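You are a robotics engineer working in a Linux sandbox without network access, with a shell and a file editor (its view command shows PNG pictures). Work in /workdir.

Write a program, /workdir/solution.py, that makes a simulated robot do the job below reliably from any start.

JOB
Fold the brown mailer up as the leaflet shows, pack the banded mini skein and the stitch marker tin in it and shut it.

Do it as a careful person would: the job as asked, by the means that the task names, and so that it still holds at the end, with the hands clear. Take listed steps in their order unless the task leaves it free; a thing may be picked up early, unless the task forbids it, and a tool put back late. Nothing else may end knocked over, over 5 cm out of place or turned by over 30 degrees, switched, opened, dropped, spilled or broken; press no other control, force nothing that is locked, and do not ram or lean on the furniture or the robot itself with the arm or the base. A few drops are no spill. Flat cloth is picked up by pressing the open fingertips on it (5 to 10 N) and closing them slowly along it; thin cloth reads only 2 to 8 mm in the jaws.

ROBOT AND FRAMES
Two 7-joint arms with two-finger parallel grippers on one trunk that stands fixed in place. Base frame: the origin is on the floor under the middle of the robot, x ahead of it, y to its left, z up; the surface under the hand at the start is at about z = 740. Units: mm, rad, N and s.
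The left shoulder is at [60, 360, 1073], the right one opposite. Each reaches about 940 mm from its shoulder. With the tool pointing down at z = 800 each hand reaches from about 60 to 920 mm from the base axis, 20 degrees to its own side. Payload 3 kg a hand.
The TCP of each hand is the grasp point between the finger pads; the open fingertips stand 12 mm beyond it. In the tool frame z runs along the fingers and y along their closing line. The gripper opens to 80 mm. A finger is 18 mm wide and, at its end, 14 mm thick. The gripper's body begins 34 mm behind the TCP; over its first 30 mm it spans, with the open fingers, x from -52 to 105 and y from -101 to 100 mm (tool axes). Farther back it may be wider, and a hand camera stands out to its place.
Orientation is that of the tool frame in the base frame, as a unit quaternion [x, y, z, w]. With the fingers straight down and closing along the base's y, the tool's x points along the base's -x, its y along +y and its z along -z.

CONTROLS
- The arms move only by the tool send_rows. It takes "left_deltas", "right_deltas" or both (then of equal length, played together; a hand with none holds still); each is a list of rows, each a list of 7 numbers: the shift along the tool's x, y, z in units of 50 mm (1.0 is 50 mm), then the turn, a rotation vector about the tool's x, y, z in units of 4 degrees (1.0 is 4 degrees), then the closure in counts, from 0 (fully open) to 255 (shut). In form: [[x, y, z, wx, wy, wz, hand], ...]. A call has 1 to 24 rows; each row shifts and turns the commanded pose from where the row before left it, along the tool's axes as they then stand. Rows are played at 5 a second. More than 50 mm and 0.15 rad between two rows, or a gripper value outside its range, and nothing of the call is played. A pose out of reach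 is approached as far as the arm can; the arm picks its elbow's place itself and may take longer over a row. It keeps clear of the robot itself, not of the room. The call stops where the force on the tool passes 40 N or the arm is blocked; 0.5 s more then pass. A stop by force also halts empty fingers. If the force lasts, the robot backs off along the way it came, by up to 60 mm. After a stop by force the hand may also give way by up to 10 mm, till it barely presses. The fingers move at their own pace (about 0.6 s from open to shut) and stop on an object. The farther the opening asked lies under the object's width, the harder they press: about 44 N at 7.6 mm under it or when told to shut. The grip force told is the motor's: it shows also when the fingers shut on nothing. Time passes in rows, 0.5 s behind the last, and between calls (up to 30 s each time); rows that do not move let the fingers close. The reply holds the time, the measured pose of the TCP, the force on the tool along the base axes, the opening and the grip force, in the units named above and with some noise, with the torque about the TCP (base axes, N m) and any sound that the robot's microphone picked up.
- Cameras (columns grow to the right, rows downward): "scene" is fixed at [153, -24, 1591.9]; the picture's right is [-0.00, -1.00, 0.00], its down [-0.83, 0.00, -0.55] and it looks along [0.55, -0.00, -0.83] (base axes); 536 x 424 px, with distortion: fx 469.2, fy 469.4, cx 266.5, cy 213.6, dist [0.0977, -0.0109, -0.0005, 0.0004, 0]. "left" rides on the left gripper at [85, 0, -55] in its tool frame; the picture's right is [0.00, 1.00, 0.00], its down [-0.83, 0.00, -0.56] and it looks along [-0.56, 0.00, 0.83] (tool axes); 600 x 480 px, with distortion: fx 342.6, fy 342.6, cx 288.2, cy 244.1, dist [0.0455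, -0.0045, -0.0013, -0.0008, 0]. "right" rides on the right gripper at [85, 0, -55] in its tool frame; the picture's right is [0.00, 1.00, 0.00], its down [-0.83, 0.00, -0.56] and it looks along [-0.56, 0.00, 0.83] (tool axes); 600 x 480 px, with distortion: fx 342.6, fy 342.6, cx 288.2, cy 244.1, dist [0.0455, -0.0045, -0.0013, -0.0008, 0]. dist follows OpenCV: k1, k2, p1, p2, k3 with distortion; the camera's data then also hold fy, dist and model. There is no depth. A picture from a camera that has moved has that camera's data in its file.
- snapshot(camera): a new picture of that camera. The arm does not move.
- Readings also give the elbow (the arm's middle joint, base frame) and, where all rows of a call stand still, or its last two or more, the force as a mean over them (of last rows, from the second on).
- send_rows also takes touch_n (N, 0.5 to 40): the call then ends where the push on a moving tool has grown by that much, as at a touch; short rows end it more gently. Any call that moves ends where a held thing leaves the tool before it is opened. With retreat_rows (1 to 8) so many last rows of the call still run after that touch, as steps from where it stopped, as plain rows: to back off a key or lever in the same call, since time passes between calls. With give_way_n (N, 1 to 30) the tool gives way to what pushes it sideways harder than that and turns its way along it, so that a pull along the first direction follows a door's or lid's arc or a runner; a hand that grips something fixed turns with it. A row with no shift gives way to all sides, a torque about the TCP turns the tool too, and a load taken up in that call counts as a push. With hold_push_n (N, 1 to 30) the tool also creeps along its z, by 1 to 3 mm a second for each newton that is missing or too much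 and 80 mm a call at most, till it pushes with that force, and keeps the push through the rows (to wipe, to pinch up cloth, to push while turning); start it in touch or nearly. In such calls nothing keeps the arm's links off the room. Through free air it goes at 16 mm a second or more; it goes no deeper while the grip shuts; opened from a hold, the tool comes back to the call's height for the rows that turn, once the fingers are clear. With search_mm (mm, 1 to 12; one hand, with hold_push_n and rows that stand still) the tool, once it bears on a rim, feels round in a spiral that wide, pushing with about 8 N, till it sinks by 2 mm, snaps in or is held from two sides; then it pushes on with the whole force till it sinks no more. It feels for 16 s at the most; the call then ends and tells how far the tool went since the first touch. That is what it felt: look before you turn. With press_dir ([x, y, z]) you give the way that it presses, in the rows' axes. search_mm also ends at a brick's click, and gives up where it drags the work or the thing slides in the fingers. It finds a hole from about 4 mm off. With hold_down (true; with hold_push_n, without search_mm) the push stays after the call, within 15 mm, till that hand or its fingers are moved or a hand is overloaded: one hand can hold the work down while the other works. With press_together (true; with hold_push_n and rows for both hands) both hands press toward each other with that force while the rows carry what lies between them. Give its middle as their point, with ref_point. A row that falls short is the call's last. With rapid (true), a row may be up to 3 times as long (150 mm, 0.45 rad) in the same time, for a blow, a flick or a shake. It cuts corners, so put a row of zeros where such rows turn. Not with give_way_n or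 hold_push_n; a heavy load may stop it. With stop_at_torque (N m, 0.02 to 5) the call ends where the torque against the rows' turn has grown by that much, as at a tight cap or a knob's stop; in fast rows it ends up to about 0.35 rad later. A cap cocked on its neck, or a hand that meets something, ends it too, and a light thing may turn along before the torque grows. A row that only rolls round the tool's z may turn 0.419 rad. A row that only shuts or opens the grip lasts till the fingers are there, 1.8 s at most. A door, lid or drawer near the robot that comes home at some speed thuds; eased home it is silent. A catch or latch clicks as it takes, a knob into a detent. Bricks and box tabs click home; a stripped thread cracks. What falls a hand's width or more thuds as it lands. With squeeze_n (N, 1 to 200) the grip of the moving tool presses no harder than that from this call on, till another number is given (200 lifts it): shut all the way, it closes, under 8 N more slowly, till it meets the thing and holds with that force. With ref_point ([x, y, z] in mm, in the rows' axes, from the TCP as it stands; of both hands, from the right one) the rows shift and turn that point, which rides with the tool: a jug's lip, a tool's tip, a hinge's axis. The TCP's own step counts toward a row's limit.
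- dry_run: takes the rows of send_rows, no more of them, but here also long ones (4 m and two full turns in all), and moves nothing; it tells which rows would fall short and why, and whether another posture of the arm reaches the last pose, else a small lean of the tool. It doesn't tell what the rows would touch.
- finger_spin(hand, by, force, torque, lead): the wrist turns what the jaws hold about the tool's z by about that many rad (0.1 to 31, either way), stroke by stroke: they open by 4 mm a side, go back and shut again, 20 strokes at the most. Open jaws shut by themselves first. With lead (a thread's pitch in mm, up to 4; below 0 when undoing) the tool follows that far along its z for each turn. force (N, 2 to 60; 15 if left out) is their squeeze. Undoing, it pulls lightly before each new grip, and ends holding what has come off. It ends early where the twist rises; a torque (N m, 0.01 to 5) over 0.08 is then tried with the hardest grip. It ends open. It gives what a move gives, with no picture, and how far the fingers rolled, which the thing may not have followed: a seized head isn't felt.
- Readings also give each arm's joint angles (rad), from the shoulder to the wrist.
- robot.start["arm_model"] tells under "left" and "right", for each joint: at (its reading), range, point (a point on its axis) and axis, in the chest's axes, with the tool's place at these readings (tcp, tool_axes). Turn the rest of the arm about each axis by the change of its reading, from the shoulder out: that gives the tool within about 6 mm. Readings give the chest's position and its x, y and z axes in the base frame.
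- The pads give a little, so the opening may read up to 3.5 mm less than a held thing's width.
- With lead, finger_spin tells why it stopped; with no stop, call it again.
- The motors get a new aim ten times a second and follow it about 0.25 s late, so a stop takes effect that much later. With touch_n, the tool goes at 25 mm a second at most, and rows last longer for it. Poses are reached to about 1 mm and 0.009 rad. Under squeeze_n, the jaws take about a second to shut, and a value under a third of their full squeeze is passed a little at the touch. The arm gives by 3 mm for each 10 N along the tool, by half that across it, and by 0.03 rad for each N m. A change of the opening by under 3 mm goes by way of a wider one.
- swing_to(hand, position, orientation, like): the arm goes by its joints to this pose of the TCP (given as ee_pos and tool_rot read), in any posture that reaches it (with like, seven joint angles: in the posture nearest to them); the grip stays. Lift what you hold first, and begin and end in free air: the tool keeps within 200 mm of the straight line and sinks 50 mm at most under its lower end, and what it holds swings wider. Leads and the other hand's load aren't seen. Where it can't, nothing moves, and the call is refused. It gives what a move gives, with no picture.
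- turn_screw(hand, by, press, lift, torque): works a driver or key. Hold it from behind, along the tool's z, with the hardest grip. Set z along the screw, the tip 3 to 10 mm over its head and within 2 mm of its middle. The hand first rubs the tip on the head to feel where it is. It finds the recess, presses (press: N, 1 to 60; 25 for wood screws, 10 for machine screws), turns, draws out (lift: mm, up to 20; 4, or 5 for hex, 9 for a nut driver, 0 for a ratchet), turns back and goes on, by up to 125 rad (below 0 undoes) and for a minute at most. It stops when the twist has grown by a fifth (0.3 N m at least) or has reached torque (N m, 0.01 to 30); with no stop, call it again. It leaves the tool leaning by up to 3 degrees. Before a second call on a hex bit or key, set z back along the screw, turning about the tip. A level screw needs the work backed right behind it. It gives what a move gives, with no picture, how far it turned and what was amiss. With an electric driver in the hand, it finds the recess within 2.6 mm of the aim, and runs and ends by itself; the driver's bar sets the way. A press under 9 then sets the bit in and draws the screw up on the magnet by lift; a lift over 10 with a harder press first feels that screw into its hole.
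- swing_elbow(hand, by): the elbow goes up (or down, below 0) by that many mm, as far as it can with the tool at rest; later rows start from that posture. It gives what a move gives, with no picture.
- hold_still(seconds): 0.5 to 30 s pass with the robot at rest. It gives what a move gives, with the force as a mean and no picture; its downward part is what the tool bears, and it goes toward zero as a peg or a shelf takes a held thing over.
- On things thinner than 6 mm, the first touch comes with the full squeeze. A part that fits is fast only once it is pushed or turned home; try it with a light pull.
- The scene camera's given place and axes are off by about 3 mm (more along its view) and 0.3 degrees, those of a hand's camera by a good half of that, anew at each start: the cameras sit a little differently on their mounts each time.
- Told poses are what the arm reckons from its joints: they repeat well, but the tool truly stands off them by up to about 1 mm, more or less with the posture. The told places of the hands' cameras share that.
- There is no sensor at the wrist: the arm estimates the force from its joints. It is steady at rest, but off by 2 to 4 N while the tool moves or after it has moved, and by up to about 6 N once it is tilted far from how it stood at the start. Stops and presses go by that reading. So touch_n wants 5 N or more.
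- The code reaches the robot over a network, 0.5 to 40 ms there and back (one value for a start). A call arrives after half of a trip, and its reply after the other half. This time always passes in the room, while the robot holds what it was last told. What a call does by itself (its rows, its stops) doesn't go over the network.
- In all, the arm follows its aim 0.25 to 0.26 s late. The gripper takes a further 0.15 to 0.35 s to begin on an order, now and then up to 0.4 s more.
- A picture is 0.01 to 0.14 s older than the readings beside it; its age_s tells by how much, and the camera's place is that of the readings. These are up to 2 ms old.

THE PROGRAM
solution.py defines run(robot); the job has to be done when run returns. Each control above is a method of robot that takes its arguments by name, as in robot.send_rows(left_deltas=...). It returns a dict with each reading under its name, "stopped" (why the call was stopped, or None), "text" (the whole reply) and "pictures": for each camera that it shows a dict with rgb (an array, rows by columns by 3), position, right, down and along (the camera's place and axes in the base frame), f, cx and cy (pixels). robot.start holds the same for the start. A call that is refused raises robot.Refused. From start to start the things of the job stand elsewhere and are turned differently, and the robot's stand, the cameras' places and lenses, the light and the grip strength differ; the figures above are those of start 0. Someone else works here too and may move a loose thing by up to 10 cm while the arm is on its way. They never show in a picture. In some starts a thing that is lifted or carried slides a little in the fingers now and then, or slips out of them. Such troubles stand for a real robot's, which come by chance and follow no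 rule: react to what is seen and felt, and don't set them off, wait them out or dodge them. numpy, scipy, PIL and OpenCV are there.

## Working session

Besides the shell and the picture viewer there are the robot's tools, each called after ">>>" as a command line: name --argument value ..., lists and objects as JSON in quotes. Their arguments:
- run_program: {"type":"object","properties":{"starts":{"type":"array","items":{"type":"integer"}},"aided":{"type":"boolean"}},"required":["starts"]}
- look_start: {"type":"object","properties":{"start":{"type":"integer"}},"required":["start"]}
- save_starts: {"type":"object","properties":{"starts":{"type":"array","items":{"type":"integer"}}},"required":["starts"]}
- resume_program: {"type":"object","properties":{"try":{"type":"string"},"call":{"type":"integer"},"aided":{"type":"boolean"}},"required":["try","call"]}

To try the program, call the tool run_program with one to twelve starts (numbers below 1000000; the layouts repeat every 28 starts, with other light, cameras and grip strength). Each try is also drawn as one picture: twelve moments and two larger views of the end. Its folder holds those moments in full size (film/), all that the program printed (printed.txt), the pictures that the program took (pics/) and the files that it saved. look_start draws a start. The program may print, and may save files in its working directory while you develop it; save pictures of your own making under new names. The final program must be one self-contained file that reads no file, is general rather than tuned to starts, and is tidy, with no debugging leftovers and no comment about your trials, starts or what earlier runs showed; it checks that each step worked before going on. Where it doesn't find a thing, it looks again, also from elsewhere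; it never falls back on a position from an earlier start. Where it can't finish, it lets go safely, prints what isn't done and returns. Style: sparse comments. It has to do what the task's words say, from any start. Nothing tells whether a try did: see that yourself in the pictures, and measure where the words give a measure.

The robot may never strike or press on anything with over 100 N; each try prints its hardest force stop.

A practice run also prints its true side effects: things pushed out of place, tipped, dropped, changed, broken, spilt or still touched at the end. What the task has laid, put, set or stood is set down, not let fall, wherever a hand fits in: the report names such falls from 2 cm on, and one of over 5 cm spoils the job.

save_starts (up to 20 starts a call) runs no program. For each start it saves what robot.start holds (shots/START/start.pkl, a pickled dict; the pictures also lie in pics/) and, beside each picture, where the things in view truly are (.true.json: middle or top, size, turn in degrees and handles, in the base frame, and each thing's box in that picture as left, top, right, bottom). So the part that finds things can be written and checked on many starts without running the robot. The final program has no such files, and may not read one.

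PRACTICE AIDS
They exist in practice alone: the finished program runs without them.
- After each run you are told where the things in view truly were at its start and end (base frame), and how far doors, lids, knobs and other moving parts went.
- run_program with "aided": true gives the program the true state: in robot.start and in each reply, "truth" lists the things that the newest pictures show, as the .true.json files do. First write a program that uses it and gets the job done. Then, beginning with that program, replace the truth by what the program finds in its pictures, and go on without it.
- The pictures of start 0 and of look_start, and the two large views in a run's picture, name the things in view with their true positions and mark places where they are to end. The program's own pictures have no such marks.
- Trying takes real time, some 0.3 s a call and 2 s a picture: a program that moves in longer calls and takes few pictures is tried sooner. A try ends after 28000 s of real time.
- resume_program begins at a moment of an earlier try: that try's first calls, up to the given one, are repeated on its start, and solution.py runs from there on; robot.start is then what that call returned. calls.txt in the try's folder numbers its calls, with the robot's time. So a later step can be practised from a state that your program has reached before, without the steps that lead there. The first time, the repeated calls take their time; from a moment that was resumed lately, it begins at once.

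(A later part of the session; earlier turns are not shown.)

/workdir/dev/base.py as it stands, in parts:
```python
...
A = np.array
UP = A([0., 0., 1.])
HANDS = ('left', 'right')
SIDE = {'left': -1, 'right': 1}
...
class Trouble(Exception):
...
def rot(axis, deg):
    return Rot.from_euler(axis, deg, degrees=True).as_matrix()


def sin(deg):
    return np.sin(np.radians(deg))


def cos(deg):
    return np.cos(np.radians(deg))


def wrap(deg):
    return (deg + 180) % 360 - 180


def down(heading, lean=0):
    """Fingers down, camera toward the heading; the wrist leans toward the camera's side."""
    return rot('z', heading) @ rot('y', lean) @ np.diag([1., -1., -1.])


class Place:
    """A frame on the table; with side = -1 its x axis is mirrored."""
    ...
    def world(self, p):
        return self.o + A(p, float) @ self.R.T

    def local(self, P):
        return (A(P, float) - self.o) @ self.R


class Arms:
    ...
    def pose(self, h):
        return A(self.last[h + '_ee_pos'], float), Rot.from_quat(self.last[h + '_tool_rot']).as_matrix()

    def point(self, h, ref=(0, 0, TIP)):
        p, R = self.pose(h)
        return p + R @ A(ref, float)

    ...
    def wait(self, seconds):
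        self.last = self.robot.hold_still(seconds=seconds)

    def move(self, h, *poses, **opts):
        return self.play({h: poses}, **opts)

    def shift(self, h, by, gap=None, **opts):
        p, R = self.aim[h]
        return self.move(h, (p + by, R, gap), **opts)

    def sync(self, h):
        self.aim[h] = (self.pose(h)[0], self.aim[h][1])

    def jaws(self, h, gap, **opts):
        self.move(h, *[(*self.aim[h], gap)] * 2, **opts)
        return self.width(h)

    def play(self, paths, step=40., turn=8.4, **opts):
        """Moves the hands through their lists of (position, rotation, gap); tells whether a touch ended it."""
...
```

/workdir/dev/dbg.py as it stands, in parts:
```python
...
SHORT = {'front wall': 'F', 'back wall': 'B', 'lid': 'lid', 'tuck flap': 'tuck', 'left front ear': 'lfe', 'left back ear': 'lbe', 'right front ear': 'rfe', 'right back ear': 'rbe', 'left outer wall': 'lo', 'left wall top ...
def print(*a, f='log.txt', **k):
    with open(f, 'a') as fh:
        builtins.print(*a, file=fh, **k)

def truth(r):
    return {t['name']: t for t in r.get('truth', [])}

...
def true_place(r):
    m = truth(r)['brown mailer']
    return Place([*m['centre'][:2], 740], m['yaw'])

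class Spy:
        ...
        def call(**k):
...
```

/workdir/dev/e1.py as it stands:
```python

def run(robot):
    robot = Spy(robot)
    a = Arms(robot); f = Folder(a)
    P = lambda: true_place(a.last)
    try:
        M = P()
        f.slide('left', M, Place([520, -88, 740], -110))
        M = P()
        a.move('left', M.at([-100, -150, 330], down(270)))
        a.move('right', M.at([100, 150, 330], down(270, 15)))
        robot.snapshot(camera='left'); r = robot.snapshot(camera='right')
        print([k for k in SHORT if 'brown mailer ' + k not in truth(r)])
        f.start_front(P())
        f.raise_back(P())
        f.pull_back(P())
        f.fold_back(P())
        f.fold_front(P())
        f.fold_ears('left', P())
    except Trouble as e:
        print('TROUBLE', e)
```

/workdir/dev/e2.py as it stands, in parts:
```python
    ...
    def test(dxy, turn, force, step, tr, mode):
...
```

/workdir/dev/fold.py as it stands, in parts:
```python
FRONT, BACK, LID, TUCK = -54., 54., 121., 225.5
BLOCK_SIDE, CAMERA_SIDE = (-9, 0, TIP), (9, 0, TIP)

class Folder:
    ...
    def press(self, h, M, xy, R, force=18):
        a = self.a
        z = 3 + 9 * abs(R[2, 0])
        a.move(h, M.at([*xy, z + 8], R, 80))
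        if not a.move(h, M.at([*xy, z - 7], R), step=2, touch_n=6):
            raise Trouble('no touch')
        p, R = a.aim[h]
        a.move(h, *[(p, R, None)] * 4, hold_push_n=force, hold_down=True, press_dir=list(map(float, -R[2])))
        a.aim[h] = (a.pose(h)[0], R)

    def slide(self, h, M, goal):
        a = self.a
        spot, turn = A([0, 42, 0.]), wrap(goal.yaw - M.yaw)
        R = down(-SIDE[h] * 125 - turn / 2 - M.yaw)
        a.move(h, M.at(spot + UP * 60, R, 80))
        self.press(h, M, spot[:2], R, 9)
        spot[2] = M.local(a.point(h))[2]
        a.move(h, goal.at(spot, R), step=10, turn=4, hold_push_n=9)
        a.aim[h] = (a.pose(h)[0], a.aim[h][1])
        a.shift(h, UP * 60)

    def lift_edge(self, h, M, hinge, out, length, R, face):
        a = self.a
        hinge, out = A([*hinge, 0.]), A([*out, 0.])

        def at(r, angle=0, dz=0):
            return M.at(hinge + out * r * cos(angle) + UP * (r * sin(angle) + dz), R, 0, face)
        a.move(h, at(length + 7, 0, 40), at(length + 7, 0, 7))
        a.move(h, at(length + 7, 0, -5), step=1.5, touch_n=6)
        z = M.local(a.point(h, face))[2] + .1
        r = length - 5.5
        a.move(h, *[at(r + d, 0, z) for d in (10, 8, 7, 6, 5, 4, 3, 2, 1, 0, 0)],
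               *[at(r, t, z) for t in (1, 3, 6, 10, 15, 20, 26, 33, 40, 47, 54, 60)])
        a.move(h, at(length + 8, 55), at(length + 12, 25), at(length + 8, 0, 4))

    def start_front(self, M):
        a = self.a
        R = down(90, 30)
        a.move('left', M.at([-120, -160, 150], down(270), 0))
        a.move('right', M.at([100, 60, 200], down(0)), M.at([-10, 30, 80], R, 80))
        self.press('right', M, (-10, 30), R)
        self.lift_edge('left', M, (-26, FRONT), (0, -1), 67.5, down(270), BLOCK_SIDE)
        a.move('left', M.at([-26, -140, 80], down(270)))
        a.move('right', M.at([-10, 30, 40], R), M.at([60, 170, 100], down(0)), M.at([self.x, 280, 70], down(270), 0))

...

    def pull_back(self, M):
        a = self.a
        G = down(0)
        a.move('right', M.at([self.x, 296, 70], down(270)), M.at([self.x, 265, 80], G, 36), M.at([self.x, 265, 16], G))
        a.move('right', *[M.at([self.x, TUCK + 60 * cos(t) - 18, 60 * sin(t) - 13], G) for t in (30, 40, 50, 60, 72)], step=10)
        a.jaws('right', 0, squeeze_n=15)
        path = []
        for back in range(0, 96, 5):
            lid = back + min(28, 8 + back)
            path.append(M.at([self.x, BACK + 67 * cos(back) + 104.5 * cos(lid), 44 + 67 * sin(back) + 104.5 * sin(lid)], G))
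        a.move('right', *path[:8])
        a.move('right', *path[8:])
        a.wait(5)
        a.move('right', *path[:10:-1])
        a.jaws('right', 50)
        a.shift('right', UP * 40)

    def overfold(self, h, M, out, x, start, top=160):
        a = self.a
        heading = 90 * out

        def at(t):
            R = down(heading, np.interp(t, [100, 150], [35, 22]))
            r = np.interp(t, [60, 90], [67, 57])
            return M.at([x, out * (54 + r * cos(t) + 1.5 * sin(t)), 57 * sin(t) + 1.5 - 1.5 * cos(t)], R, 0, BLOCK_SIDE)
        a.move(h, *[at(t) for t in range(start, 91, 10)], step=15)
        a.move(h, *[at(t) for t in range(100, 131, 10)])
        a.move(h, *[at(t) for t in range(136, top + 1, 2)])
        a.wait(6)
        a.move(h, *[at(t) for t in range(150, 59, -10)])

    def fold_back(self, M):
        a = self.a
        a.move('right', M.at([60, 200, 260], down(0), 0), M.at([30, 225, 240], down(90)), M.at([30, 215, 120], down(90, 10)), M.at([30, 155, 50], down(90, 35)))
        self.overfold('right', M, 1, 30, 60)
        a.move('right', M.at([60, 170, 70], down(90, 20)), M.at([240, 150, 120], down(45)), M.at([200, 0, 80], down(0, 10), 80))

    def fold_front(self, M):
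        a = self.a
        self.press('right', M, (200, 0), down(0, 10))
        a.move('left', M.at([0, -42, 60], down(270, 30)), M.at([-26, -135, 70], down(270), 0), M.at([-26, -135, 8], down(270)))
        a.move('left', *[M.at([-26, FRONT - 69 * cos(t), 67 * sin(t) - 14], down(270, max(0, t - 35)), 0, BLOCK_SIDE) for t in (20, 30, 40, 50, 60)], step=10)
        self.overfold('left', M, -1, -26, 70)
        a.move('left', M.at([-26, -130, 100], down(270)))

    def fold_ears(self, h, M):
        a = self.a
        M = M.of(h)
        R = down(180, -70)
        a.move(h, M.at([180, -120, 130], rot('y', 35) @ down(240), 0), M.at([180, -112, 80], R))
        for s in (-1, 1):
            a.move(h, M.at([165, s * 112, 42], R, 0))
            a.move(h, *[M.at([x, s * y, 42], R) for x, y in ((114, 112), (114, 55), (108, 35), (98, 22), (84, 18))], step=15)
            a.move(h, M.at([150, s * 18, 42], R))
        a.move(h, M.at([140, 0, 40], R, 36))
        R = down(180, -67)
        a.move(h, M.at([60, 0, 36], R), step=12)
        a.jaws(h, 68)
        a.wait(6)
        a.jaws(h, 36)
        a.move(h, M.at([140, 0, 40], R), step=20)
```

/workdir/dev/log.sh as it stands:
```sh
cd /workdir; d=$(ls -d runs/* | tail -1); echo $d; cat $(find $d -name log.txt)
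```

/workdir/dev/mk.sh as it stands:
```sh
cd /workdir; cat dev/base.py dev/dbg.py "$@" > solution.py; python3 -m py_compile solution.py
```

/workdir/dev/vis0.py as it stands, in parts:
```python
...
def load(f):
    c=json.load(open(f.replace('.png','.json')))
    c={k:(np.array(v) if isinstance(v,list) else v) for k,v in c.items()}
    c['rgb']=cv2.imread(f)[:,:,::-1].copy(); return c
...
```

```bash
cd /workdir; python3 - <<'E'
s=open('dev/e2.py').read()
i=s.index("    try:\n        test(")
s=s[:i]+'''    for args in [((-30, 0), 0, 0, 6, 2, 'pos'), ((30, 0), 0, 1.5, 6, 2, 'pos'), ((-30, 0), 0, 3, 15, 2, 'pos'), ((30, 0), 0, 3, 2, 2, 'pos'), ((0, -25), 0, 2, 5, 2, 'pos'), ((0, 25), 0, 4, 5, 2, 'hold'), ((0, 0), 20, 2, 6, 3, 'pos')]:
        try:
            test(*args)
        except Trouble as e:
            print('TROUBLE', e)
            a.shift(h, UP * 30); a.sync(h)
'''
open('dev/e2.py','w').write(s)
E
sh dev/mk.sh dev/fold.py dev/e2.py
```

```text
(no output)
```

>>> run_program --starts '[27]' --aided true

```text
start 27: the program ran to its end; ended at 50 s after 34 calls; force stops 0; side effects: none; picture: runs/019_start27/film.png
truly, at the start (base frame, mm): brown mailer middle [535.0, -109.0, 741.0], turned -112.0 degrees; banded mini skein middle [793.0, 150.0, 752.0], turned 133.0 degrees; brown mailer inside top [539.0, -111.0, 743.0], turned -112.0 degrees; stitch marker tin middle [324.0, -184.0, 749.0], turned -124.0 degrees; brown mailer right inner wall middle [461.0, -295.0, 741.0], turned to 0.0 degrees (shut 90.0, open 0.0); brown mailer right wall top middle [475.0, -261.0, 741.0], turned to 0.0 degrees (shut 90.0, open 0.0); brown mailer right outer wall middle [488.0, -227.0, 741.0], turned to -0.0 degrees (shut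 90.0, open 0.0); brown mailer right front ear middle [413.0, -183.0, 741.0], turned to -0.0 degrees (shut 90.0, open 0.0); brown mailer right back ear middle [573.0, -247.0, 741.0], turned to 0.0 degrees (shut 90.0, open 0.0); brown mailer left inner wall middle [609.0, 77.0, 741.0], turned to 0.0 degrees (shut 90.0, open 0.0); brown mailer left wall top middle [596.0, 43.0, 741.0], turned to 0.0 degrees (shut 90.0, open 0.0); brown mailer front wall middle [454.0, -77.0, 741.0], turned to 0.0 degrees (shut 90.0, open 0.0); brown mailer right lid wing middle [657.0, -272.0, 741.0], turned to 0.0 degrees (shut 90.0, open 0.0); brown mailer left outer wall middle [582.0, 9.0, 741.0], turned to -0.0 degrees (shut 90.0, open 0.0); brown mailer back wall middle [617.0, -141.0, 741.0], turned to -0.0 degrees (shut 90.0, open 0.0); brown mailer left front ear middle [497.0, 29.0, 741.0], turned to -0.0 degrees (shut 90.0, open 0.0)
truly, at the end (base frame, mm): brown mailer middle [537.0, -122.0, 741.0], turned -110.0 degrees; banded mini skein middle [793.0, 150.0, 752.0], turned 133.0 degrees; brown mailer inside top [541.0, -123.0, 743.0], turned -110.0 degrees; stitch marker tin middle [324.0, -184.0, 749.0], turned -124.0 degrees; brown mailer back wall middle [619.0, -152.0, 742.0], turned to 0.0 degrees (shut 90.0, open 0.0); brown mailer right back ear middle [578.0, -259.0, 742.0], turned to 0.0 degrees (shut 90.0, open 0.0); brown mailer left back ear middle [657.0, -45.0, 742.0], turned to 0.1 degrees (shut 90.0, open 0.0); brown mailer front wall middle [455.0, -92.0, 742.0], turned to 0.1 degrees (shut 90.0, open 0.0); brown mailer lid middle [700.0, -182.0, 742.0], turned to -0.0 degrees (shut 90.0, open 0.0); brown mailer right outer wall middle [493.0, -241.0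, 742.0], turned to 0.0 degrees (shut 90.0, open 0.0); brown mailer left outer wall middle [581.0, -3.0, 742.0], turned to 0.0 degrees (shut 90.0, open 0.0); brown mailer right wall top middle [480.0, -276.0, 742.0], turned to -0.0 degrees (shut 90.0, open 0.0); brown mailer right lid wing middle [663.0, -282.0, 742.0], turned to 0.0 degrees (shut 90.0, open 0.0); brown mailer left wall top middle [593.0, 32.0, 742.0], turned to 0.0 degrees (shut 90.0, open 0.0); brown mailer left lid wing middle [736.0, -82.0, 742.0], turned to 0.1 degrees (shut 90.0, open 0.0); brown mailer right front ear middle [417.0, -199.0, 742.0], turned to 0.0 degrees (shut 90.0, open 0.0)
truly, parts that move: brown mailer right inner wall turns from 90 (shut) to 0 (open) degrees: 0 at the start, 0 to 0 on the way, -0 at the end; brown mailer right wall top turns from 90 (shut) to 0 (open) degrees: 0 at the start, 0 to 0 on the way, -0 at the end; brown mailer right outer wall turns from 90 (shut) to 0 (open) degrees: -0 at the start, -0 to 0.1 on the way, 0 at the end; brown mailer right front ear turns from 90 (shut) to 0 (open) degrees: -0 at the start, -0 to -0 on the way, 0 at the end; brown mailer right back ear turns from 90 (shut) to 0 (open) degrees: 0 at the start, 0 to 0 on the way, 0 at the end; brown mailer left inner wall turns from 90 (shut) to 0 (open) degrees: 0 at the start, 0 to 0 on the way, -0 at the end; brown mailer left wall top turns from 90 (shut) to 0 (open) degrees: 0 at the start, 0 to 0 on the way, 0 at the end; brown mailer front wall turns from 90 (shut) to 0 (open) degrees: 0 at the start, 0 to 0.1 on the way, 0.1 at the end
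```

```bash
cd /workdir; sh dev/log.sh | cut -c1-110
```

```text
runs/019_start27
TEST (-30, 0) 0 0 6 pos goal [546.2 -81.2 740. ] -112.0
1 3s test l(0 42 10.6)F(-0 -0 0)w80.1  | 535 -109 741 y-112 t0 
2 5s test l(-0 42 2.9)F(0 -1 0)w80.1  | 535 -109 741 y-112 t0 touch
3 6s test l(-0 42 2.9)F(0 -1 0)w80.1  | 535 -109 741 y-112 t0 
4 8s test l(-29 41 3.0)F(2 0 -0)w80.1  | 536 -108 741 y-112 t0 
5 8s test l(-29 41 31.4)F(1 -0 -0)w80.1  | 536 -108 741 y-112 t0 
TEST (30, 0) 0 1.5 6 pos goal [ 524.8 -135.8  740. ] -112.0
6 9s test l(1 42 12.1)F(2 0 -0)w80.1  | 536 -108 741 y-112 t0 
7 11s test l(1 42 2.7)F(1 -1 1)w80.1  | 536 -108 741 y-112 t0 touch
8 12s test l(1 42 2.7)F(1 -1 3)w80.1  | 536 -108 741 y-112 t0 
9 14s test l(23 40 2.9)F(-2 -1 5)w79.8  | 535 -116 741 y-112 t0 
10 15s test l(23 40 31.0)F(1 -1 0)w80.1  | 535 -116 742 y-112 t0 
TEST (-30, 0) 0 3 15 pos goal [546.2 -88.2 740. ] -112.0
11 16s test l(-1 43 11.4)F(1 -0 0)w80.1  | 535 -116 742 y-112 t0 
12 17s test l(-0 43 2.6)F(0 -1 1)w80.1  | 535 -116 741 y-112 t0 touch
13 18s test l(-0 43 2.6)F(-0 -0 6)w80.1  | 535 -116 741 y-112 t0 
14 19s test l(-19 42 2.8)F(4 1 4)w80.1  | 539 -107 741 y-112 t0 
15 21s test l(-21 43 30.5)F(1 -0 1)w80.1  | 539 -107 742 y-112 t0 
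TEST (30, 0) 0 3 2 pos goal [ 527.8 -134.8  740. ] -112.0
16 22s test l(-0 42 10.4)F(-0 -0 1)w80.1  | 539 -107 742 y-112 t0 
17 24s test l(-0 41 2.6)F(0 -0 1)w80.1  | 539 -107 742 y-112 t0 touch
18 25s test l(-0 41 2.6)F(-1 -2 7)w80.1  | 539 -107 741 y-112 t0 
19 29s test l(16 38 2.7)F(-4 -0 8)w80.1  | 537 -120 741 y-112 t0 
20 30s test l(18 37 29.6)F(1 1 0)w80.1  | 537 -120 742 y-112 t0 
TEST (0, -25) 0 2 5 pos goal [ 513.8 -110.6  740. ] -112.0
21 31s test l(-1 43 11.7)F(1 -0 -0)w80.1  | 537 -120 742 y-112 t0 
22 33s test l(-1 43 2.7)F(0 -0 -0)w80.1  | 537 -120 741 y-112 t0 touch
23 34s test l(-1 42 2.7)F(-0 -1 4)w80.1  | 537 -120 741 y-112 t0 
24 35s test l(-0 24 2.7)F(0 3 4)w80.1  | 531 -117 741 y-112 t0 
25 36s test l(-1 24 30.1)F(0 -0 -0)w80.1  | 531 -117 741 y-112 t0 
TEST (0, 25) 0 4 5 hold goal [ 554.2 -126.4  740. ] -112.0
26 37s test l(0 42 11.9)F(-0 1 0)w80.1  | 531 -117 741 y-112 t0 
27 39s test l(1 42 2.8)F(2 1 1)w80.1  | 531 -117 741 y-112 t0 touch
28 42s test l(-1 60 2.8)F(0 -3 6)w79.8  | 537 -121 741 y-112 t0 
29 43s test l(-0 60 30.9)F(0 -0 -1)w80.1  | 537 -121 741 y-112 t0 
TEST (0, 0) 20 2 6 pos goal [ 534.  -135.3  740. ] -92.0
30 44s test l(-0 43 11.3)F(1 0 0)w80.1  | 537 -121 741 y-112 t0 
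31 46s test l(-0 42 2.6)F(1 -1 1)w80.1  | 538 -121 741 y-112 t0 touch
32 47s test l(-0 42 2.6)F(1 -2 5)w80.1  | 538 -121 741 y-112 t0 
33 49s test l(1 42 2.6)F(1 -0 5)w79.8  | 537 -122 741 y-110 t0 
34 50s test l(0 42 30.7)F(0 -0 1)w80.1  | 537 -122 741 y-110 t0 
```

```bash
cd /workdir
cat > dev/lay.py <<'E'
import json,glob,numpy as np
def layout(s):
    T={}
    for f in glob.glob(f'/workdir/shots/{s}/pics/*.true.json'):
        for t in json.load(open(f))['things']: T[t['name']]=t
    return T
E
python3 - <<'E'
import sys; sys.path.insert(0,'dev')
from lay import *
from base import *
N={'N1':(150,-70),'N2':(150,70),'N4':(90,235)}
for s in range(28):
    T=layout(s); m=T['brown mailer']; M=Place([*m['centre'][:2],740],m['yaw'])
    best=[]
    for a,b in (('N1','N2'),('N1','N4')):
        for sg in (1,-1):
            p=M.world([-sg*N[a][0],N[a][1],0])[:2]; q=M.world([sg*N[b][0],N[b][1],0])[:2]
            for l,r in ((p,q),(q,p)):
                best.append(max(np.linalg.norm(l-[60,360]),np.linalg.norm(r-[60,-360])))
    g=lambda k: M.local([*T[k]['centre']])[:2].round() if k in T else None
    print(s,m['centre'][:2],m['yaw'],round(min(best)),'tin',g('stitch marker tin'),'sk',g('banded mini skein'))
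E
```

```text
0 [579.0, -9.0] -148.0 651 tin [208. 148.] sk [-344.  -37.]
1 [622.0, 98.0] -135.0 628 tin [236. 117.] sk [-333.   13.]
2 [529.0, -101.0] -166.0 615 tin [193. 123.] sk [-309. -141.]
3 [547.0, -39.0] -96.0 565 tin [232. 130.] sk [-289.  -50.]
4 [440.0, 86.0] -94.0 478 tin [333.  86.] sk [-294.  -85.]
5 [569.0, -4.0] -112.0 552 tin [ 249. -110.] sk [-303.  117.]
6 [436.0, -5.0] -104.0 451 tin [198. 165.] sk [-245. -134.]
7 [659.0, -144.0] 122.0 671 tin [ -9. 349.] sk [  59. -300.]
8 [429.0, 339.0] -91.0 625 tin [197. 112.] sk [-272.  137.]
9 [480.0, 45.0] 37.0 429 tin None sk [251.  94.]
10 [411.0, 291.0] -53.0 623 tin [ 210. -185.] sk [-237.  180.]
11 [601.0, -38.0] -19.0 692 tin [-132. -338.] sk [ 74. 336.]
12 [485.0, 24.0] -131.0 503 tin [251. 148.] sk [-120. -240.]
13 [685.0, 53.0] 100.0 684 tin [-173.  314.] sk [ 140. -179.]
14 [610.0, -8.0] -137.0 648 tin [236. 181.] sk [-301. -116.]
15 [569.0, -26.0] -132.0 602 tin [192. 123.] sk [-240.  127.]
16 [601.0, -8.0] -145.0 663 tin [274.  77.] sk [-314. -106.]
17 [562.0, -142.0] -156.0 681 tin [273.   2.] sk [-331.  -43.]
18 [407.0, -76.0] -114.0 438 tin [215. 124.] sk [-397.   82.]
19 [560.0, -138.0] -46.0 562 tin [ -87. -209.] sk [-148.  248.]
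20 [605.0, 14.0] -133.0 625 tin [344.  -4.] sk [-326.   60.]
21 [448.0, 319.0] -60.0 653 tin [354. -14.] sk [-322.  121.]
22 [532.0, 30.0] -29.0 624 tin [ 110. -316.] sk [-228.  240.]
23 [509.0, 68.0] -83.0 518 tin [326. -24.] sk [-226.  150.]
24 [547.0, -104.0] -166.0 633 tin [277. 155.] sk [-317. -116.]
25 [642.0, 58.0] -165.0 735 tin [182. 266.] sk [-268. -235.]
26 [510.0, -36.0] -33.0 568 tin [  87. -276.] sk [-148.  313.]
27 [535.0, -109.0] -112.0 556 tin [ 149. -168.] sk [-337.  142.]
```

```bash
cd /workdir; python3 - <<'E'
s=open('dev/fold.py').read()
old=s[s.index("    def slide("):s.index("    def lift_edge")]
new='''    def let_go(self, h, by=(0, 0, 25)):
        self.a.shift(h, A(by, float))
        self.a.sync(h)

    def notch(self, h, M, which, clear, z):
        side, edges = which
        R = down(-90 * SIDE[h] - M.yaw)
        normals = A([[side * nx, ny] for nx, ny, _ in edges])
        reach = A([d for *_, d in edges]) + np.abs(normals @ R[:2, :2]) @ [9, 14] + clear
        return M.at([*np.linalg.solve(normals, reach), z], R, 0)

    def slide(self, M, goal):
        """Cages the flat blank between both hands at two opposite notches and takes it toward the goal."""
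        a, turn = self.a, wrap(goal.yaw - M.yaw)
        way = [M] + [Place(goal.world(PIVOT) - rot('z', yaw) @ PIVOT, yaw)
                     for yaw in M.yaw + np.linspace(0, turn, int(abs(turn) / 6) + 2)]
        choices = []
        for side in (-1, 1):
            for far in (BACK_NOTCH, TUCK_NOTCH):
                for pair in ([(side, FRONT_NOTCH), (-side, far)], [(-side, far), (side, FRONT_NOTCH)]):
                    spare = []
                    for W in way:
                        l, r = (self.notch(h, W, n, 8, 0)[0][:2] for h, n in zip(HANDS, pair))
                        spare.append(min(765 - np.hypot(*(l - [60, 360])), 765 - np.hypot(*(r - [60, -360])), l[1] - r[1] - 170, l[0] - 230, r[0] - 230))
                    n = next((i for i, v in enumerate(spare) if v < 0), len(way))
                    choices.append((n, min(spare[:n + 1]), pair))
        n, _, pair = max(choices, key=lambda c: c[:2])
        if n < 2:
            raise Trouble('the blank is out of reach')

        def both(*stops, **opts):
            a.play({h: [self.notch(h, W, which, clear, z) for W, clear, z in stops] for h, which in zip(HANDS, pair)}, **opts)
        both((M, 8, 120), (M, 8, 8))
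        both((M, 8, 1), step=2)
        both((M, .5, 1), step=3)
        both(*[(W, .5, 1) for W in way[1:n]], step=18)
        both((way[n - 1], 8, 3), (way[n - 1], 8, 120))
        return way[n - 1]

'''
s=s.replace(old,new)
s=s.replace("BLOCK_SIDE, CAMERA_SIDE","""PIVOT = A([0, 41, 0.])
FRONT_NOTCH, BACK_NOTCH = [(1, 0, 139), (0, -1, 56)], [(1, 0, 139), (0, 1, 56)]
TUCK_NOTCH = [(1, 0, 77), (.336, .942, 233.2)]
BLOCK_SIDE, CAMERA_SIDE""",1)
s=s.replace("""        a.aim[h] = (a.pose(h)[0], R)
""","""        a.sync(h)
""")
s=s.replace("""        a.move('right', M.at([-10, 30, 40], R), M.at([60, 170""","""        self.let_go('right')
        a.move('right', M.at([60, 170""")
s=s.replace("""        a.move('left', M.at([0, -42, 60], down(270, 30)), M.at([-26, -135""","""        self.let_go('left')
        a.move('left', M.at([0, -42, 60], down(270, 30)), M.at([-26, -135""")
s=s.replace("at(length + 7, 0, 40), at(length + 7, 0, 7))","at(length + 7, 0, 40), at(length + 7, 0, 8))")
open('dev/fold.py','w').write(s)
s=open('dev/e1.py').read()
s=s.replace("f.slide('left', M, Place([520, -88, 740], -110))","f.slide(M, Place([545, -60, 740], -110))")
open('dev/e1.py','w').write(s)
E
sh dev/mk.sh dev/fold.py dev/e1.py
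```

```text
(no output)
```

>>> run_program --starts '[27]' --aided true

```text
start 27: the program ran to its end; ended at 50 s after 26 calls; force stops 0; side effects: yarn box is still touched; picture: runs/020_start27/film.png
truly, at the start (base frame, mm): brown mailer middle [535.0, -109.0, 741.0], turned -112.0 degrees; banded mini skein middle [793.0, 150.0, 752.0], turned 133.0 degrees; brown mailer inside top [539.0, -111.0, 743.0], turned -112.0 degrees; stitch marker tin middle [324.0, -184.0, 749.0], turned -124.0 degrees; brown mailer right inner wall middle [461.0, -295.0, 741.0], turned to 0.0 degrees (shut 90.0, open 0.0); brown mailer right wall top middle [475.0, -261.0, 741.0], turned to 0.0 degrees (shut 90.0, open 0.0); brown mailer right outer wall middle [488.0, -227.0, 741.0], turned to -0.0 degrees (shut 90.0, open 0.0); brown mailer right front ear middle [413.0, -183.0, 741.0], turned to -0.0 degrees (shut 90.0, open 0.0); brown mailer right back ear middle [573.0, -247.0, 741.0], turned to 0.0 degrees (shut 90.0, open 0.0); brown mailer left inner wall middle [609.0, 77.0, 741.0], turned to 0.0 degrees (shut 90.0, open 0.0); brown mailer left wall top middle [596.0, 43.0, 741.0], turned to 0.0 degrees (shut 90.0, open 0.0); brown mailer front wall middle [454.0, -77.0, 741.0], turned to 0.0 degrees (shut 90.0, open 0.0); brown mailer right lid wing middle [657.0, -272.0, 741.0], turned to 0.0 degrees (shut 90.0, open 0.0); brown mailer left outer wall middle [582.0, 9.0, 741.0], turned to -0.0 degrees (shut 90.0, open 0.0); brown mailer back wall middle [617.0, -141.0, 741.0], turned to -0.0 degrees (shut 90.0, open 0.0); brown mailer left front ear middle [497.0, 29.0, 741.0], turned to -0.0 degrees (shut 90.0, open 0.0)
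truly, at the end (base frame, mm): brown mailer middle [550.0, -60.0, 741.0], turned -110.0 degrees; banded mini skein middle [793.0, 150.0, 752.0], turned 133.0 degrees; brown mailer inside top [554.0, -62.0, 743.0], turned -110.0 degrees; stitch marker tin middle [324.0, -184.0, 749.0], turned -124.0 degrees; brown mailer front wall middle [469.0, -30.0, 742.0], turned to 0.6 degrees (shut 90.0, open 0.0); brown mailer tuck flap middle [790.0, -149.0, 742.0], turned to -0.0 degrees (shut 90.0, open 0.0); brown mailer right front ear middle [430.0, -137.0, 742.0], turned to -0.0 degrees (shut 90.0, open 0.0); brown mailer left front ear middle [509.0, 76.0, 742.0], turned to 0.3 degrees (shut 90.0, open 0.0); brown mailer lid middle [713.0, -121.0, 742.0], turned to -0.0 degrees (shut 90.0, open 0.0); brown mailer right outer wall middle [506.0, -179.0, 742.0], turned to 0.1 degrees (shut 90.0, open 0.0); brown mailer left outer wall middle [595.0, 59.0, 742.0], turned to 0.1 degrees (shut 90.0, open 0.0); brown mailer back wall middle [633.0, -91.0, 742.0], turned to -0.0 degrees (shut 90.0, open 0.0); brown mailer left lid wing middle [750.0, -21.0, 742.0], turned to 0.0 degrees (shut 90.0, open 0.0); brown mailer right wall top middle [493.0, -214.0, 742.0], turned to 0.0 degrees (shut 90.0, open 0.0); brown mailer left wall top middle [608.0, 93.0, 742.0], turned to 0.0 degrees (shut 90.0, open 0.0); brown mailer right back ear middle [592.0, -197.0, 742.0], turned to 0.2 degrees (shut 90.0, open 0.0)
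truly, parts that move: brown mailer right inner wall turns from 90 (shut) to 0 (open) degrees: 0 at the start, 0 to 0 on the way, 0 at the end; brown mailer right wall top turns from 90 (shut) to 0 (open) degrees: 0 at the start, 0 to 0 on the way, 0 at the end; brown mailer right outer wall turns from 90 (shut) to 0 (open) degrees: -0 at the start, -0 to 0.2 on the way, 0.1 at the end; brown mailer right front ear turns from 90 (shut) to 0 (open) degrees: -0 at the start, -0 to -0 on the way, -0 at the end; brown mailer right back ear turns from 90 (shut) to 0 (open) degrees: 0 at the start, 0 to 0.2 on the way, 0.2 at the end; brown mailer left inner wall turns from 90 (shut) to 0 (open) degrees: 0 at the start, 0 to 0 on the way, 0 at the end; brown mailer left wall top turns from 90 (shut) to 0 (open) degrees: 0 at the start, 0 to 0 on the way, 0 at the end; brown mailer front wall turns from 90 (shut) to 0 (open) degrees: 0 at the start, 0 to 0.6 on the way, 0.6 at the end
```

```bash
cd /workdir; sh dev/log.sh | cut -c1-220
```

```text
runs/020_start27
1 4s both l(-161 -80 7.4)F(-1 0 -1)w0.0 r(160 81 7.3)F(-1 1 -0)w0.0  | 535 -109 741 y-112 t0 
2 5s both l(-161 -80 0.8)F(0 0 -0)w0.0 r(160 80 0.4)F(1 0 0)w0.0  | 535 -109 741 y-112 t0 
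3 6s both l(-154 -74 0.8)F(0 -1 -1)w0.0 r(153 73 0.1)F(1 1 -0)w0.0  | 535 -109 741 y-112 t0 
4 8s both l(-153 -74 0.8)F(1 1 -0)w0.0 r(154 72 0.3)F(0 -0 -2)w0.0  | 546 -59 742 y-110 t0 
5 9s both l(-160 -82 119.3)F(2 1 -1)w0.0 r(161 80 119.2)F(-1 1 -2)w0.0  | 546 -60 742 y-110 t0 
6 11s run l(-101 -151 329.2)F(1 -0 -1)w0.0  | 546 -60 742 y-110 t0 
7 14s run r(99 150 329.5)F(-1 0 -1)w0.0  | 546 -60 742 y-110 t0 
8 0s pic  | 546 -60 742 y-110 t0 
9 0s pic  | 546 -60 742 y-110 t0 
['left back ear', 'right front ear', 'left inner wall', 'right inner wall', 'left lid wing']
10 16s start_front l(-120 -161 148.8)F(2 -0 1)w0.0  | 546 -60 742 y-110 t0 
11 21s start_front r(-10 31 79.4)F(1 1 0)w79.8  | 546 -60 742 y-110 t0 
12 22s press r(-10 30 14.5)F(1 -0 1)w79.8  | 546 -60 742 y-110 t0 
13 24s press r(-10 30 7.3)F(-1 -1 1)w79.8  | 546 -60 741 y-110 t0 touch
14 25s press r(-10 31 6.9)F(5 -5 18)w79.5  | 546 -59 741 y-110 t0 
15 27s lift_edge l(-25 -140 7.7)F(1 -0 0)w0.0  | 547 -59 741 y-110 t0 
16 29s lift_edge l(-24 -140 0.0)F(1 1 -0)w0.0  | 547 -59 741 y-110 t0 touch
17 34s lift_edge l(-25 -100 53.3)F(1 0 -1)w0.0  | 550 -60 741 y-110 t0 
18 36s lift_edge l(-25 -144 4.2)F(2 -1 0)w0.0  | 550 -60 741 y-110 t0 
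19 36s start_front l(-25 -146 80.1)F(1 -1 -0)w0.0  | 550 -60 741 y-110 t0 
20 37s let_go r(-9 26 22.8)F(0 0 -0)w79.8  | 550 -60 741 y-110 t0 
21 42s start_front r(-18 276 70.3)F(1 0 -0)w0.0  | 550 -60 741 y-110 t0 
22 44s raise_back l(0 -44 79.6)F(-1 -0 -1)w80.1  | 550 -60 741 y-110 t0 
23 45s press l(-0 -43 15.9)F(-1 -1 -0)w80.1  | 550 -60 741 y-110 t0 
24 47s press l(-0 -44 7.4)F(-0 -0 0)w80.1  | 550 -60 742 y-110 t0 touch
25 48s press l(1 -43 6.8)F(0 -2 17)w80.1  | 550 -60 741 y-110 t0 
26 50s lift_edge r(-19 295 44.0)F(-1 2 0)w0.0  | 550 -60 741 y-110 t0 right hand out of reach, approached as far as the arm can: row 1 (row 1: the arm is stretched; short by 6.0 mm and 0.0 rad)
TROUBLE out of reach: row 1 (row 1: the arm is stretched; short by 6.0 mm and 0.0 rad)
```

```bash
cd /workdir; python3 - <<'E'
s=open('dev/fold.py').read()
old=s[s.index("    def lift_edge("):s.index("    def pull_back")]
new='''    def buckle(self, M, ends, top=50, bite=3):
        """Squeezes the blank between two opposite edges and raises both; ends maps a hand to (hinge, outward, length, R, face)."""
        a, floor = self.a, {}

        def at(h, dr, angle=0, z=None):
            hinge, out, length, R, face = ends[h]
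            r = length + dr
            return M.at([*(A(hinge) + A(out) * r * cos(angle)), r * sin(angle) + (floor[h] if z is None else z)], R, 0, face)
        a.play({h: [at(h, 7, 0, 60), at(h, 7, 0, 8)] for h in HANDS})
        for h in HANDS:
            a.move(h, at(h, 7, 0, -4), step=1.5, touch_n=6)
            floor[h] = M.local(a.point(h, ends[h][4]))[2] + .2
        a.play({h: [at(h, d) for d in (5, 3, 2)] for h in HANDS})
        a.play({h: [at(h, d) for d in np.linspace(1.3, -bite, 8)] + [at(h, -bite, top * t) for t in (0, .02, .06, .12, .2, .3, .4, .5, .6, .7, .8, .9, 1)] for h in HANDS})
        a.play({h: [at(h, 8, top), at(h, 14, top * .7)] for h in HANDS})

    def start_walls(self, M):
        a = self.a
        ends = {'left': ((-26, FRONT), (0, -1), 67.5, down(270), BLOCK_SIDE),
                'right': ((-26, TUCK), (0, 1), 58.5, down(270), CAMERA_SIDE)}
        a.play({'left': [M.at([-150, -140, 120], down(230), 0)], 'right': [M.at([80, 250, 120], down(300), 0)]})
        self.buckle(M, ends)

'''
s=s.replace(old,new)
open('dev/fold.py','w').write(s)
E
cat > dev/e1.py <<'E'

def see_all(robot, a):
    M = true_place(a.last)
    a.play({'left': [M.at([-330, 30, 300], down(180))], 'right': [M.at([300, 30, 300], down(0))]})
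    robot.snapshot(camera='left'); robot.snapshot(camera='right'); r = robot.snapshot(camera='scene')
    print('unseen', [k for k in SHORT if 'brown mailer ' + k not in truth(r)])

def run(robot):
    robot = Spy(robot)
    a = Arms(robot); f = Folder(a)
    P = lambda: true_place(a.last)
    try:
        f.slide(P(), Place([520, -88, 740], -110))
        see_all(robot, a)
        f.start_walls(P())
        ends = {'left': ((-167.1, 0), (-1, 0), 64.5, down(180), BLOCK_SIDE), 'right': ((167.1, 0), (1, 0), 64.5, down(0), BLOCK_SIDE)}
        M = P()
        a.play({'left': [M.at([-150, -140, 120], down(230), 0)], 'right': [M.at([80, 250, 120], down(300), 0)]})
        f.buckle(M, ends)
    except Trouble as e:
        print('TROUBLE', e)
E
sh dev/mk.sh dev/fold.py dev/e1.py
```

```text
(no output)
```

>>> run_program --starts '[27]' --aided true

```text
start 27: the program ran to its end; ended at 42 s after 23 calls; force stops 0; side effects: none; picture: runs/021_start27/film.png
truly, at the start (base frame, mm): brown mailer middle [535.0, -109.0, 741.0], turned -112.0 degrees; banded mini skein middle [793.0, 150.0, 752.0], turned 133.0 degrees; brown mailer inside top [539.0, -111.0, 743.0], turned -112.0 degrees; stitch marker tin middle [324.0, -184.0, 749.0], turned -124.0 degrees; brown mailer right inner wall middle [461.0, -295.0, 741.0], turned to 0.0 degrees (shut 90.0, open 0.0); brown mailer right wall top middle [475.0, -261.0, 741.0], turned to 0.0 degrees (shut 90.0, open 0.0); brown mailer right outer wall middle [488.0, -227.0, 741.0], turned to -0.0 degrees (shut 90.0, open 0.0); brown mailer right front ear middle [413.0, -183.0, 741.0], turned to -0.0 degrees (shut 90.0, open 0.0); brown mailer right back ear middle [573.0, -247.0, 741.0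], turned to 0.0 degrees (shut 90.0, open 0.0); brown mailer left inner wall middle [609.0, 77.0, 741.0], turned to 0.0 degrees (shut 90.0, open 0.0); brown mailer left wall top middle [596.0, 43.0, 741.0], turned to 0.0 degrees (shut 90.0, open 0.0); brown mailer front wall middle [454.0, -77.0, 741.0], turned to 0.0 degrees (shut 90.0, open 0.0); brown mailer right lid wing middle [657.0, -272.0, 741.0], turned to 0.0 degrees (shut 90.0, open 0.0); brown mailer left outer wall middle [582.0, 9.0, 741.0], turned to -0.0 degrees (shut 90.0, open 0.0); brown mailer back wall middle [617.0, -141.0, 741.0], turned to -0.0 degrees (shut 90.0, open 0.0); brown mailer left front ear middle [497.0, 29.0, 741.0], turned to -0.0 degrees (shut 90.0, open 0.0)
truly, at the end (base frame, mm): brown mailer middle [525.0, -89.0, 742.0], turned -111.0 degrees; banded mini skein middle [793.0, 150.0, 752.0], turned 133.0 degrees; brown mailer inside top [529.0, -90.0, 743.0], turned -111.0 degrees; stitch marker tin middle [324.0, -184.0, 749.0], turned -124.0 degrees; brown mailer left inner wall middle [595.0, 98.0, 750.0], turned to 15.1 degrees (shut 90.0, open 0.0); brown mailer right inner wall middle [455.0, -275.0, 750.0], turned to 15.6 degrees (shut 90.0, open 0.0); brown mailer left wall top middle [583.0, 65.0, 742.0], turned to -0.6 degrees (shut 90.0, open 0.0); brown mailer right wall top middle [468.0, -242.0, 742.0], turned to -0.5 degrees (shut 90.0, open 0.0); brown mailer left outer wall middle [570.0, 30.0, 742.0], turned to 0.0 degrees (shut 90.0, open 0.0); brown mailer right outer wall middle [481.0, -208.0, 742.0], turned to 0.0 degrees (shut 90.0, open 0.0); brown mailer right front ear middle [406.0, -166.0, 752.0], turned to 0.0 degrees (shut 90.0, open 0.0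); brown mailer left front ear middle [486.0, 47.0, 752.0], turned to 0.0 degrees (shut 90.0, open 0.0); brown mailer left back ear middle [646.0, -12.0, 742.0], turned to 0.1 degrees (shut 90.0, open 0.0); brown mailer right back ear middle [566.0, -226.0, 742.0], turned to 0.1 degrees (shut 90.0, open 0.0); brown mailer left lid wing middle [725.0, -50.0, 742.0], turned to 0.0 degrees (shut 90.0, open 0.0); brown mailer right lid wing middle [650.0, -250.0, 742.0], turned to 0.0 degrees (shut 90.0, open 0.0)
truly, parts that move: brown mailer right inner wall turns from 90 (shut) to 0 (open) degrees: 0 at the start, 0 to 41.6 on the way, 15.6 at the end; brown mailer right wall top turns from 90 (shut) to 0 (open) degrees: 0 at the start, -0.5 to 7.5 on the way, -0.5 at the end; brown mailer right outer wall turns from 90 (shut) to 0 (open) degrees: -0 at the start, -0.1 to -0 on the way, 0 at the end; brown mailer right front ear turns from 90 (shut) to 0 (open) degrees: -0 at the start, -0 to -0 on the way, 0 at the end; brown mailer right back ear turns from 90 (shut) to 0 (open) degrees: 0 at the start, 0 to 0.3 on the way, 0.1 at the end; brown mailer left inner wall turns from 90 (shut) to 0 (open) degrees: 0 at the start, 0 to 40.8 on the way, 15.1 at the end; brown mailer left wall top turns from 90 (shut) to 0 (open) degrees: 0 at the start, -0.6 to 9.4 on the way, -0.6 at the end; brown mailer front wall turns from 90 (shut) to 0 (open) degrees: 0 at the start, 0 to 48.3 on the way, 19.4 at the end
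```

```bash
cd /workdir; sh dev/log.sh | cut -c1-260
```

```text
runs/021_start27
1 4s both l(-160 -81 7.8)F(-1 0 -1)w0.0 r(160 80 7.0)F(-0 -0 -1)w0.0  | 535 -109 741 y-112 t0 
2 5s both l(-161 -80 0.9)F(0 -1 0)w0.0 r(160 80 0.2)F(0 0 0)w0.0  | 535 -109 741 y-112 t0 
3 6s both l(-154 -73 1.0)F(-0 -1 -1)w0.0 r(153 73 0.0)F(0 1 -0)w0.0  | 535 -109 741 y-112 t0 
4 7s both l(-152 -80 0.5)F(-2 -1 1)w0.0 r(152 72 0.6)F(2 2 1)w0.0  | 524 -89 741 y-111 t0 
5 9s both l(-158 -88 119.7)F(1 -1 -1)w0.0 r(160 79 119.6)F(-0 1 -2)w0.0  | 524 -89 742 y-111 t0 
6 11s see_all l(-331 30 299.7)F(1 -0 -0)w0.0 r(300 30 299.4)F(0 -1 -1)w0.0  | 524 -89 742 y-111 t0 
7 0s pic  | 524 -89 742 y-111 t0 
8 0s pic  | 524 -89 742 y-111 t0 
9 0s pic  | 524 -89 742 y-111 t0 
unseen ['front wall', 'back wall', 'lid', 'tuck flap', 'left lid wing']
10 14s start_walls l(-150 -140 119.6)F(-0 0 -0)w0.0 r(81 251 120.4)F(0 -0 -0)w0.0  | 524 -89 742 y-111 t0 
11 16s buckle l(-26 -138 7.0)F(1 -1 0)w0.0 r(-26 300 7.3)F(1 0 0)w0.0  | 524 -89 742 y-111 t0 
12 18s buckle l(-26 -137 -0.1)F(0 -0 1)w0.0  | 524 -89 742 y-111 t0 touch
13 20s buckle r(-26 301 -0.1)F(0 -1 2)w0.0  | 524 -89 742 y-111 t0 touch
14 22s buckle l(-26 -133 0.2)F(0 -1 -0)w0.0 r(-26 296 -0.1)F(0 1 0)w0.0  | 524 -89 742 y-111 t0 
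15 26s buckle l(-26 -108 50.7)F(2 -11 5)w0.0 r(-26 275 46.7)F(1 9 4)w0.0 F=48 tuck=49 | 524 -90 741 y-111 t0 
16 27s buckle l(-26 -130 47.3)F(0 -0 -0)w0.0 r(-26 293 41.2)F(1 -1 1)w0.0 F=19 tuck=20 | 525 -89 742 y-111 t0 
17 29s run l(-151 -140 119.3)F(1 0 -1)w0.0 r(80 249 119.3)F(-2 1 0)w0.0 F=19 tuck=20 | 525 -89 742 y-111 t0 
18 32s buckle l(-247 0 7.0)F(1 -1 0)w0.0 r(247 -0 8.1)F(0 0 1)w0.0  | 525 -89 742 y-111 t0 
19 34s buckle l(-248 0 -0.1)F(1 -1 -0)w0.0  | 525 -89 742 y-111 t0 touch
20 36s buckle r(247 -1 0.3)F(-0 0 0)w0.0  | 525 -89 742 y-111 t0 touch
21 37s buckle l(-242 -0 -0.1)F(-0 -1 -0)w0.0 r(242 -1 0.4)F(1 1 -0)w0.0  | 525 -89 742 y-111 t0 
22 41s buckle l(-218 0 51.1)F(-8 -3 7)w0.0 r(219 -1 50.4)F(12 -2 9)w0.0 lt=9 li=41 rt=8 ri=42 | 526 -88 742 y-111 t0 
23 42s buckle l(-240 1 45.8)F(1 -0 0)w0.0 r(240 -0 45.9)F(-0 -0 -0)w0.0 li=15 ri=16 | 525 -89 742 y-111 t0 
```

```bash
cd /workdir
python3 - <<'E'
s=open('dev/fold.py').read()
old=s[s.index("    def pull_back("):s.index("    def fold_ears")]
new='''    def pull_back(self, M):
        a, x = self.a, -26
        G, R = down(0), down(270, 30)
        a.play({'left': [M.at([0, -100, 70], R, 80), M.at([0, -42, 60], R)],
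                'right': [M.at([x, 290, 80], down(300), 36), M.at([x, 265, 70], G)]})
        self.press('left', M, (0, -42), R, 10)
        a.move('right', M.at([x, 272, 12], G))
        a.move('right', *[M.at([x, TUCK + 60 * cos(t) - 18, 60 * sin(t) - 14], G) for t in (26, 33, 40, 50, 60, 72)], step=8)
        a.jaws('right', 0, squeeze_n=15)
        path = []
        for back in range(0, 96, 5):
            lid = back + min(28, 8 + back)
            path.append(M.at([x, BACK + 67 * cos(back) + 104.5 * cos(lid), 44 + 67 * sin(back) + 104.5 * sin(lid)], G))
        a.move('right', *path[:8])
        a.move('right', *path[8:])
        a.wait(3)
        a.move('right', *path[:10:-1])
        a.jaws('right', 50)
        a.shift('right', UP * 40)
        self.let_go('left')

    def fold_walls(self, M):
        a, x = self.a, -26

        def at(h, t, r=56):
            out = SIDE[h]
            R = down(90 * out, np.interp(t, [12, 45, 140, 160], [29, 42, 42, 23]))
            return M.at([x, out * (54 + r * cos(t) + 1.5 * sin(t)), r * sin(t) + 1.5 - 1.5 * cos(t)], R, 0, BLOCK_SIDE)

        def both(*pairs, **opts):
            a.play({h: [at(h, t[i]) for t in pairs] for i, h in enumerate(HANDS)}, **opts)
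        a.move('left', M.at([x, -90, 70], down(270, 29), 0), M.at([x, -145, 50], down(270, 29)), at('left', 9, 76))
        a.move('right', M.at([x, 200, 290], down(45), 0), M.at([x, 225, 240], down(90)), M.at([x, 215, 120], down(90, 10)), M.at([x, 155, 50], down(90, 35)))
        both((12, 45), (20, 55), (35, 68), (50, 80), (65, 88), (80, 95), (100, 102), (112, 112), step=12)
        both((115, 120), (120, 130), *[(118, t) for t in range(136, 161, 3)])
        a.wait(6)
        both((120, 145), (130, 130), *[(t, 118) for t in range(136, 161, 3)])
        a.wait(6)
        both((145, 120), (125, 120), (110, 110), (95, 95), (80, 80), (60, 55))

'''
s=s.replace(old,new)
open('dev/fold.py','w').write(s)
E
cat > dev/e1.py <<'E'

def run(robot):
    robot = Spy(robot)
    a = Arms(robot); f = Folder(a)
    P = lambda: true_place(a.last)
    try:
        f.slide(P(), Place([520, -88, 740], -110))
        f.start_walls(P())
        f.pull_back(P())
        f.fold_walls(P())
    except Trouble as e:
        print('TROUBLE', e)
E
sed -i 's/top=50, bite=3/top=62, bite=3/' dev/fold.py
sh dev/mk.sh dev/fold.py dev/e1.py
```

```text
(no output)
```

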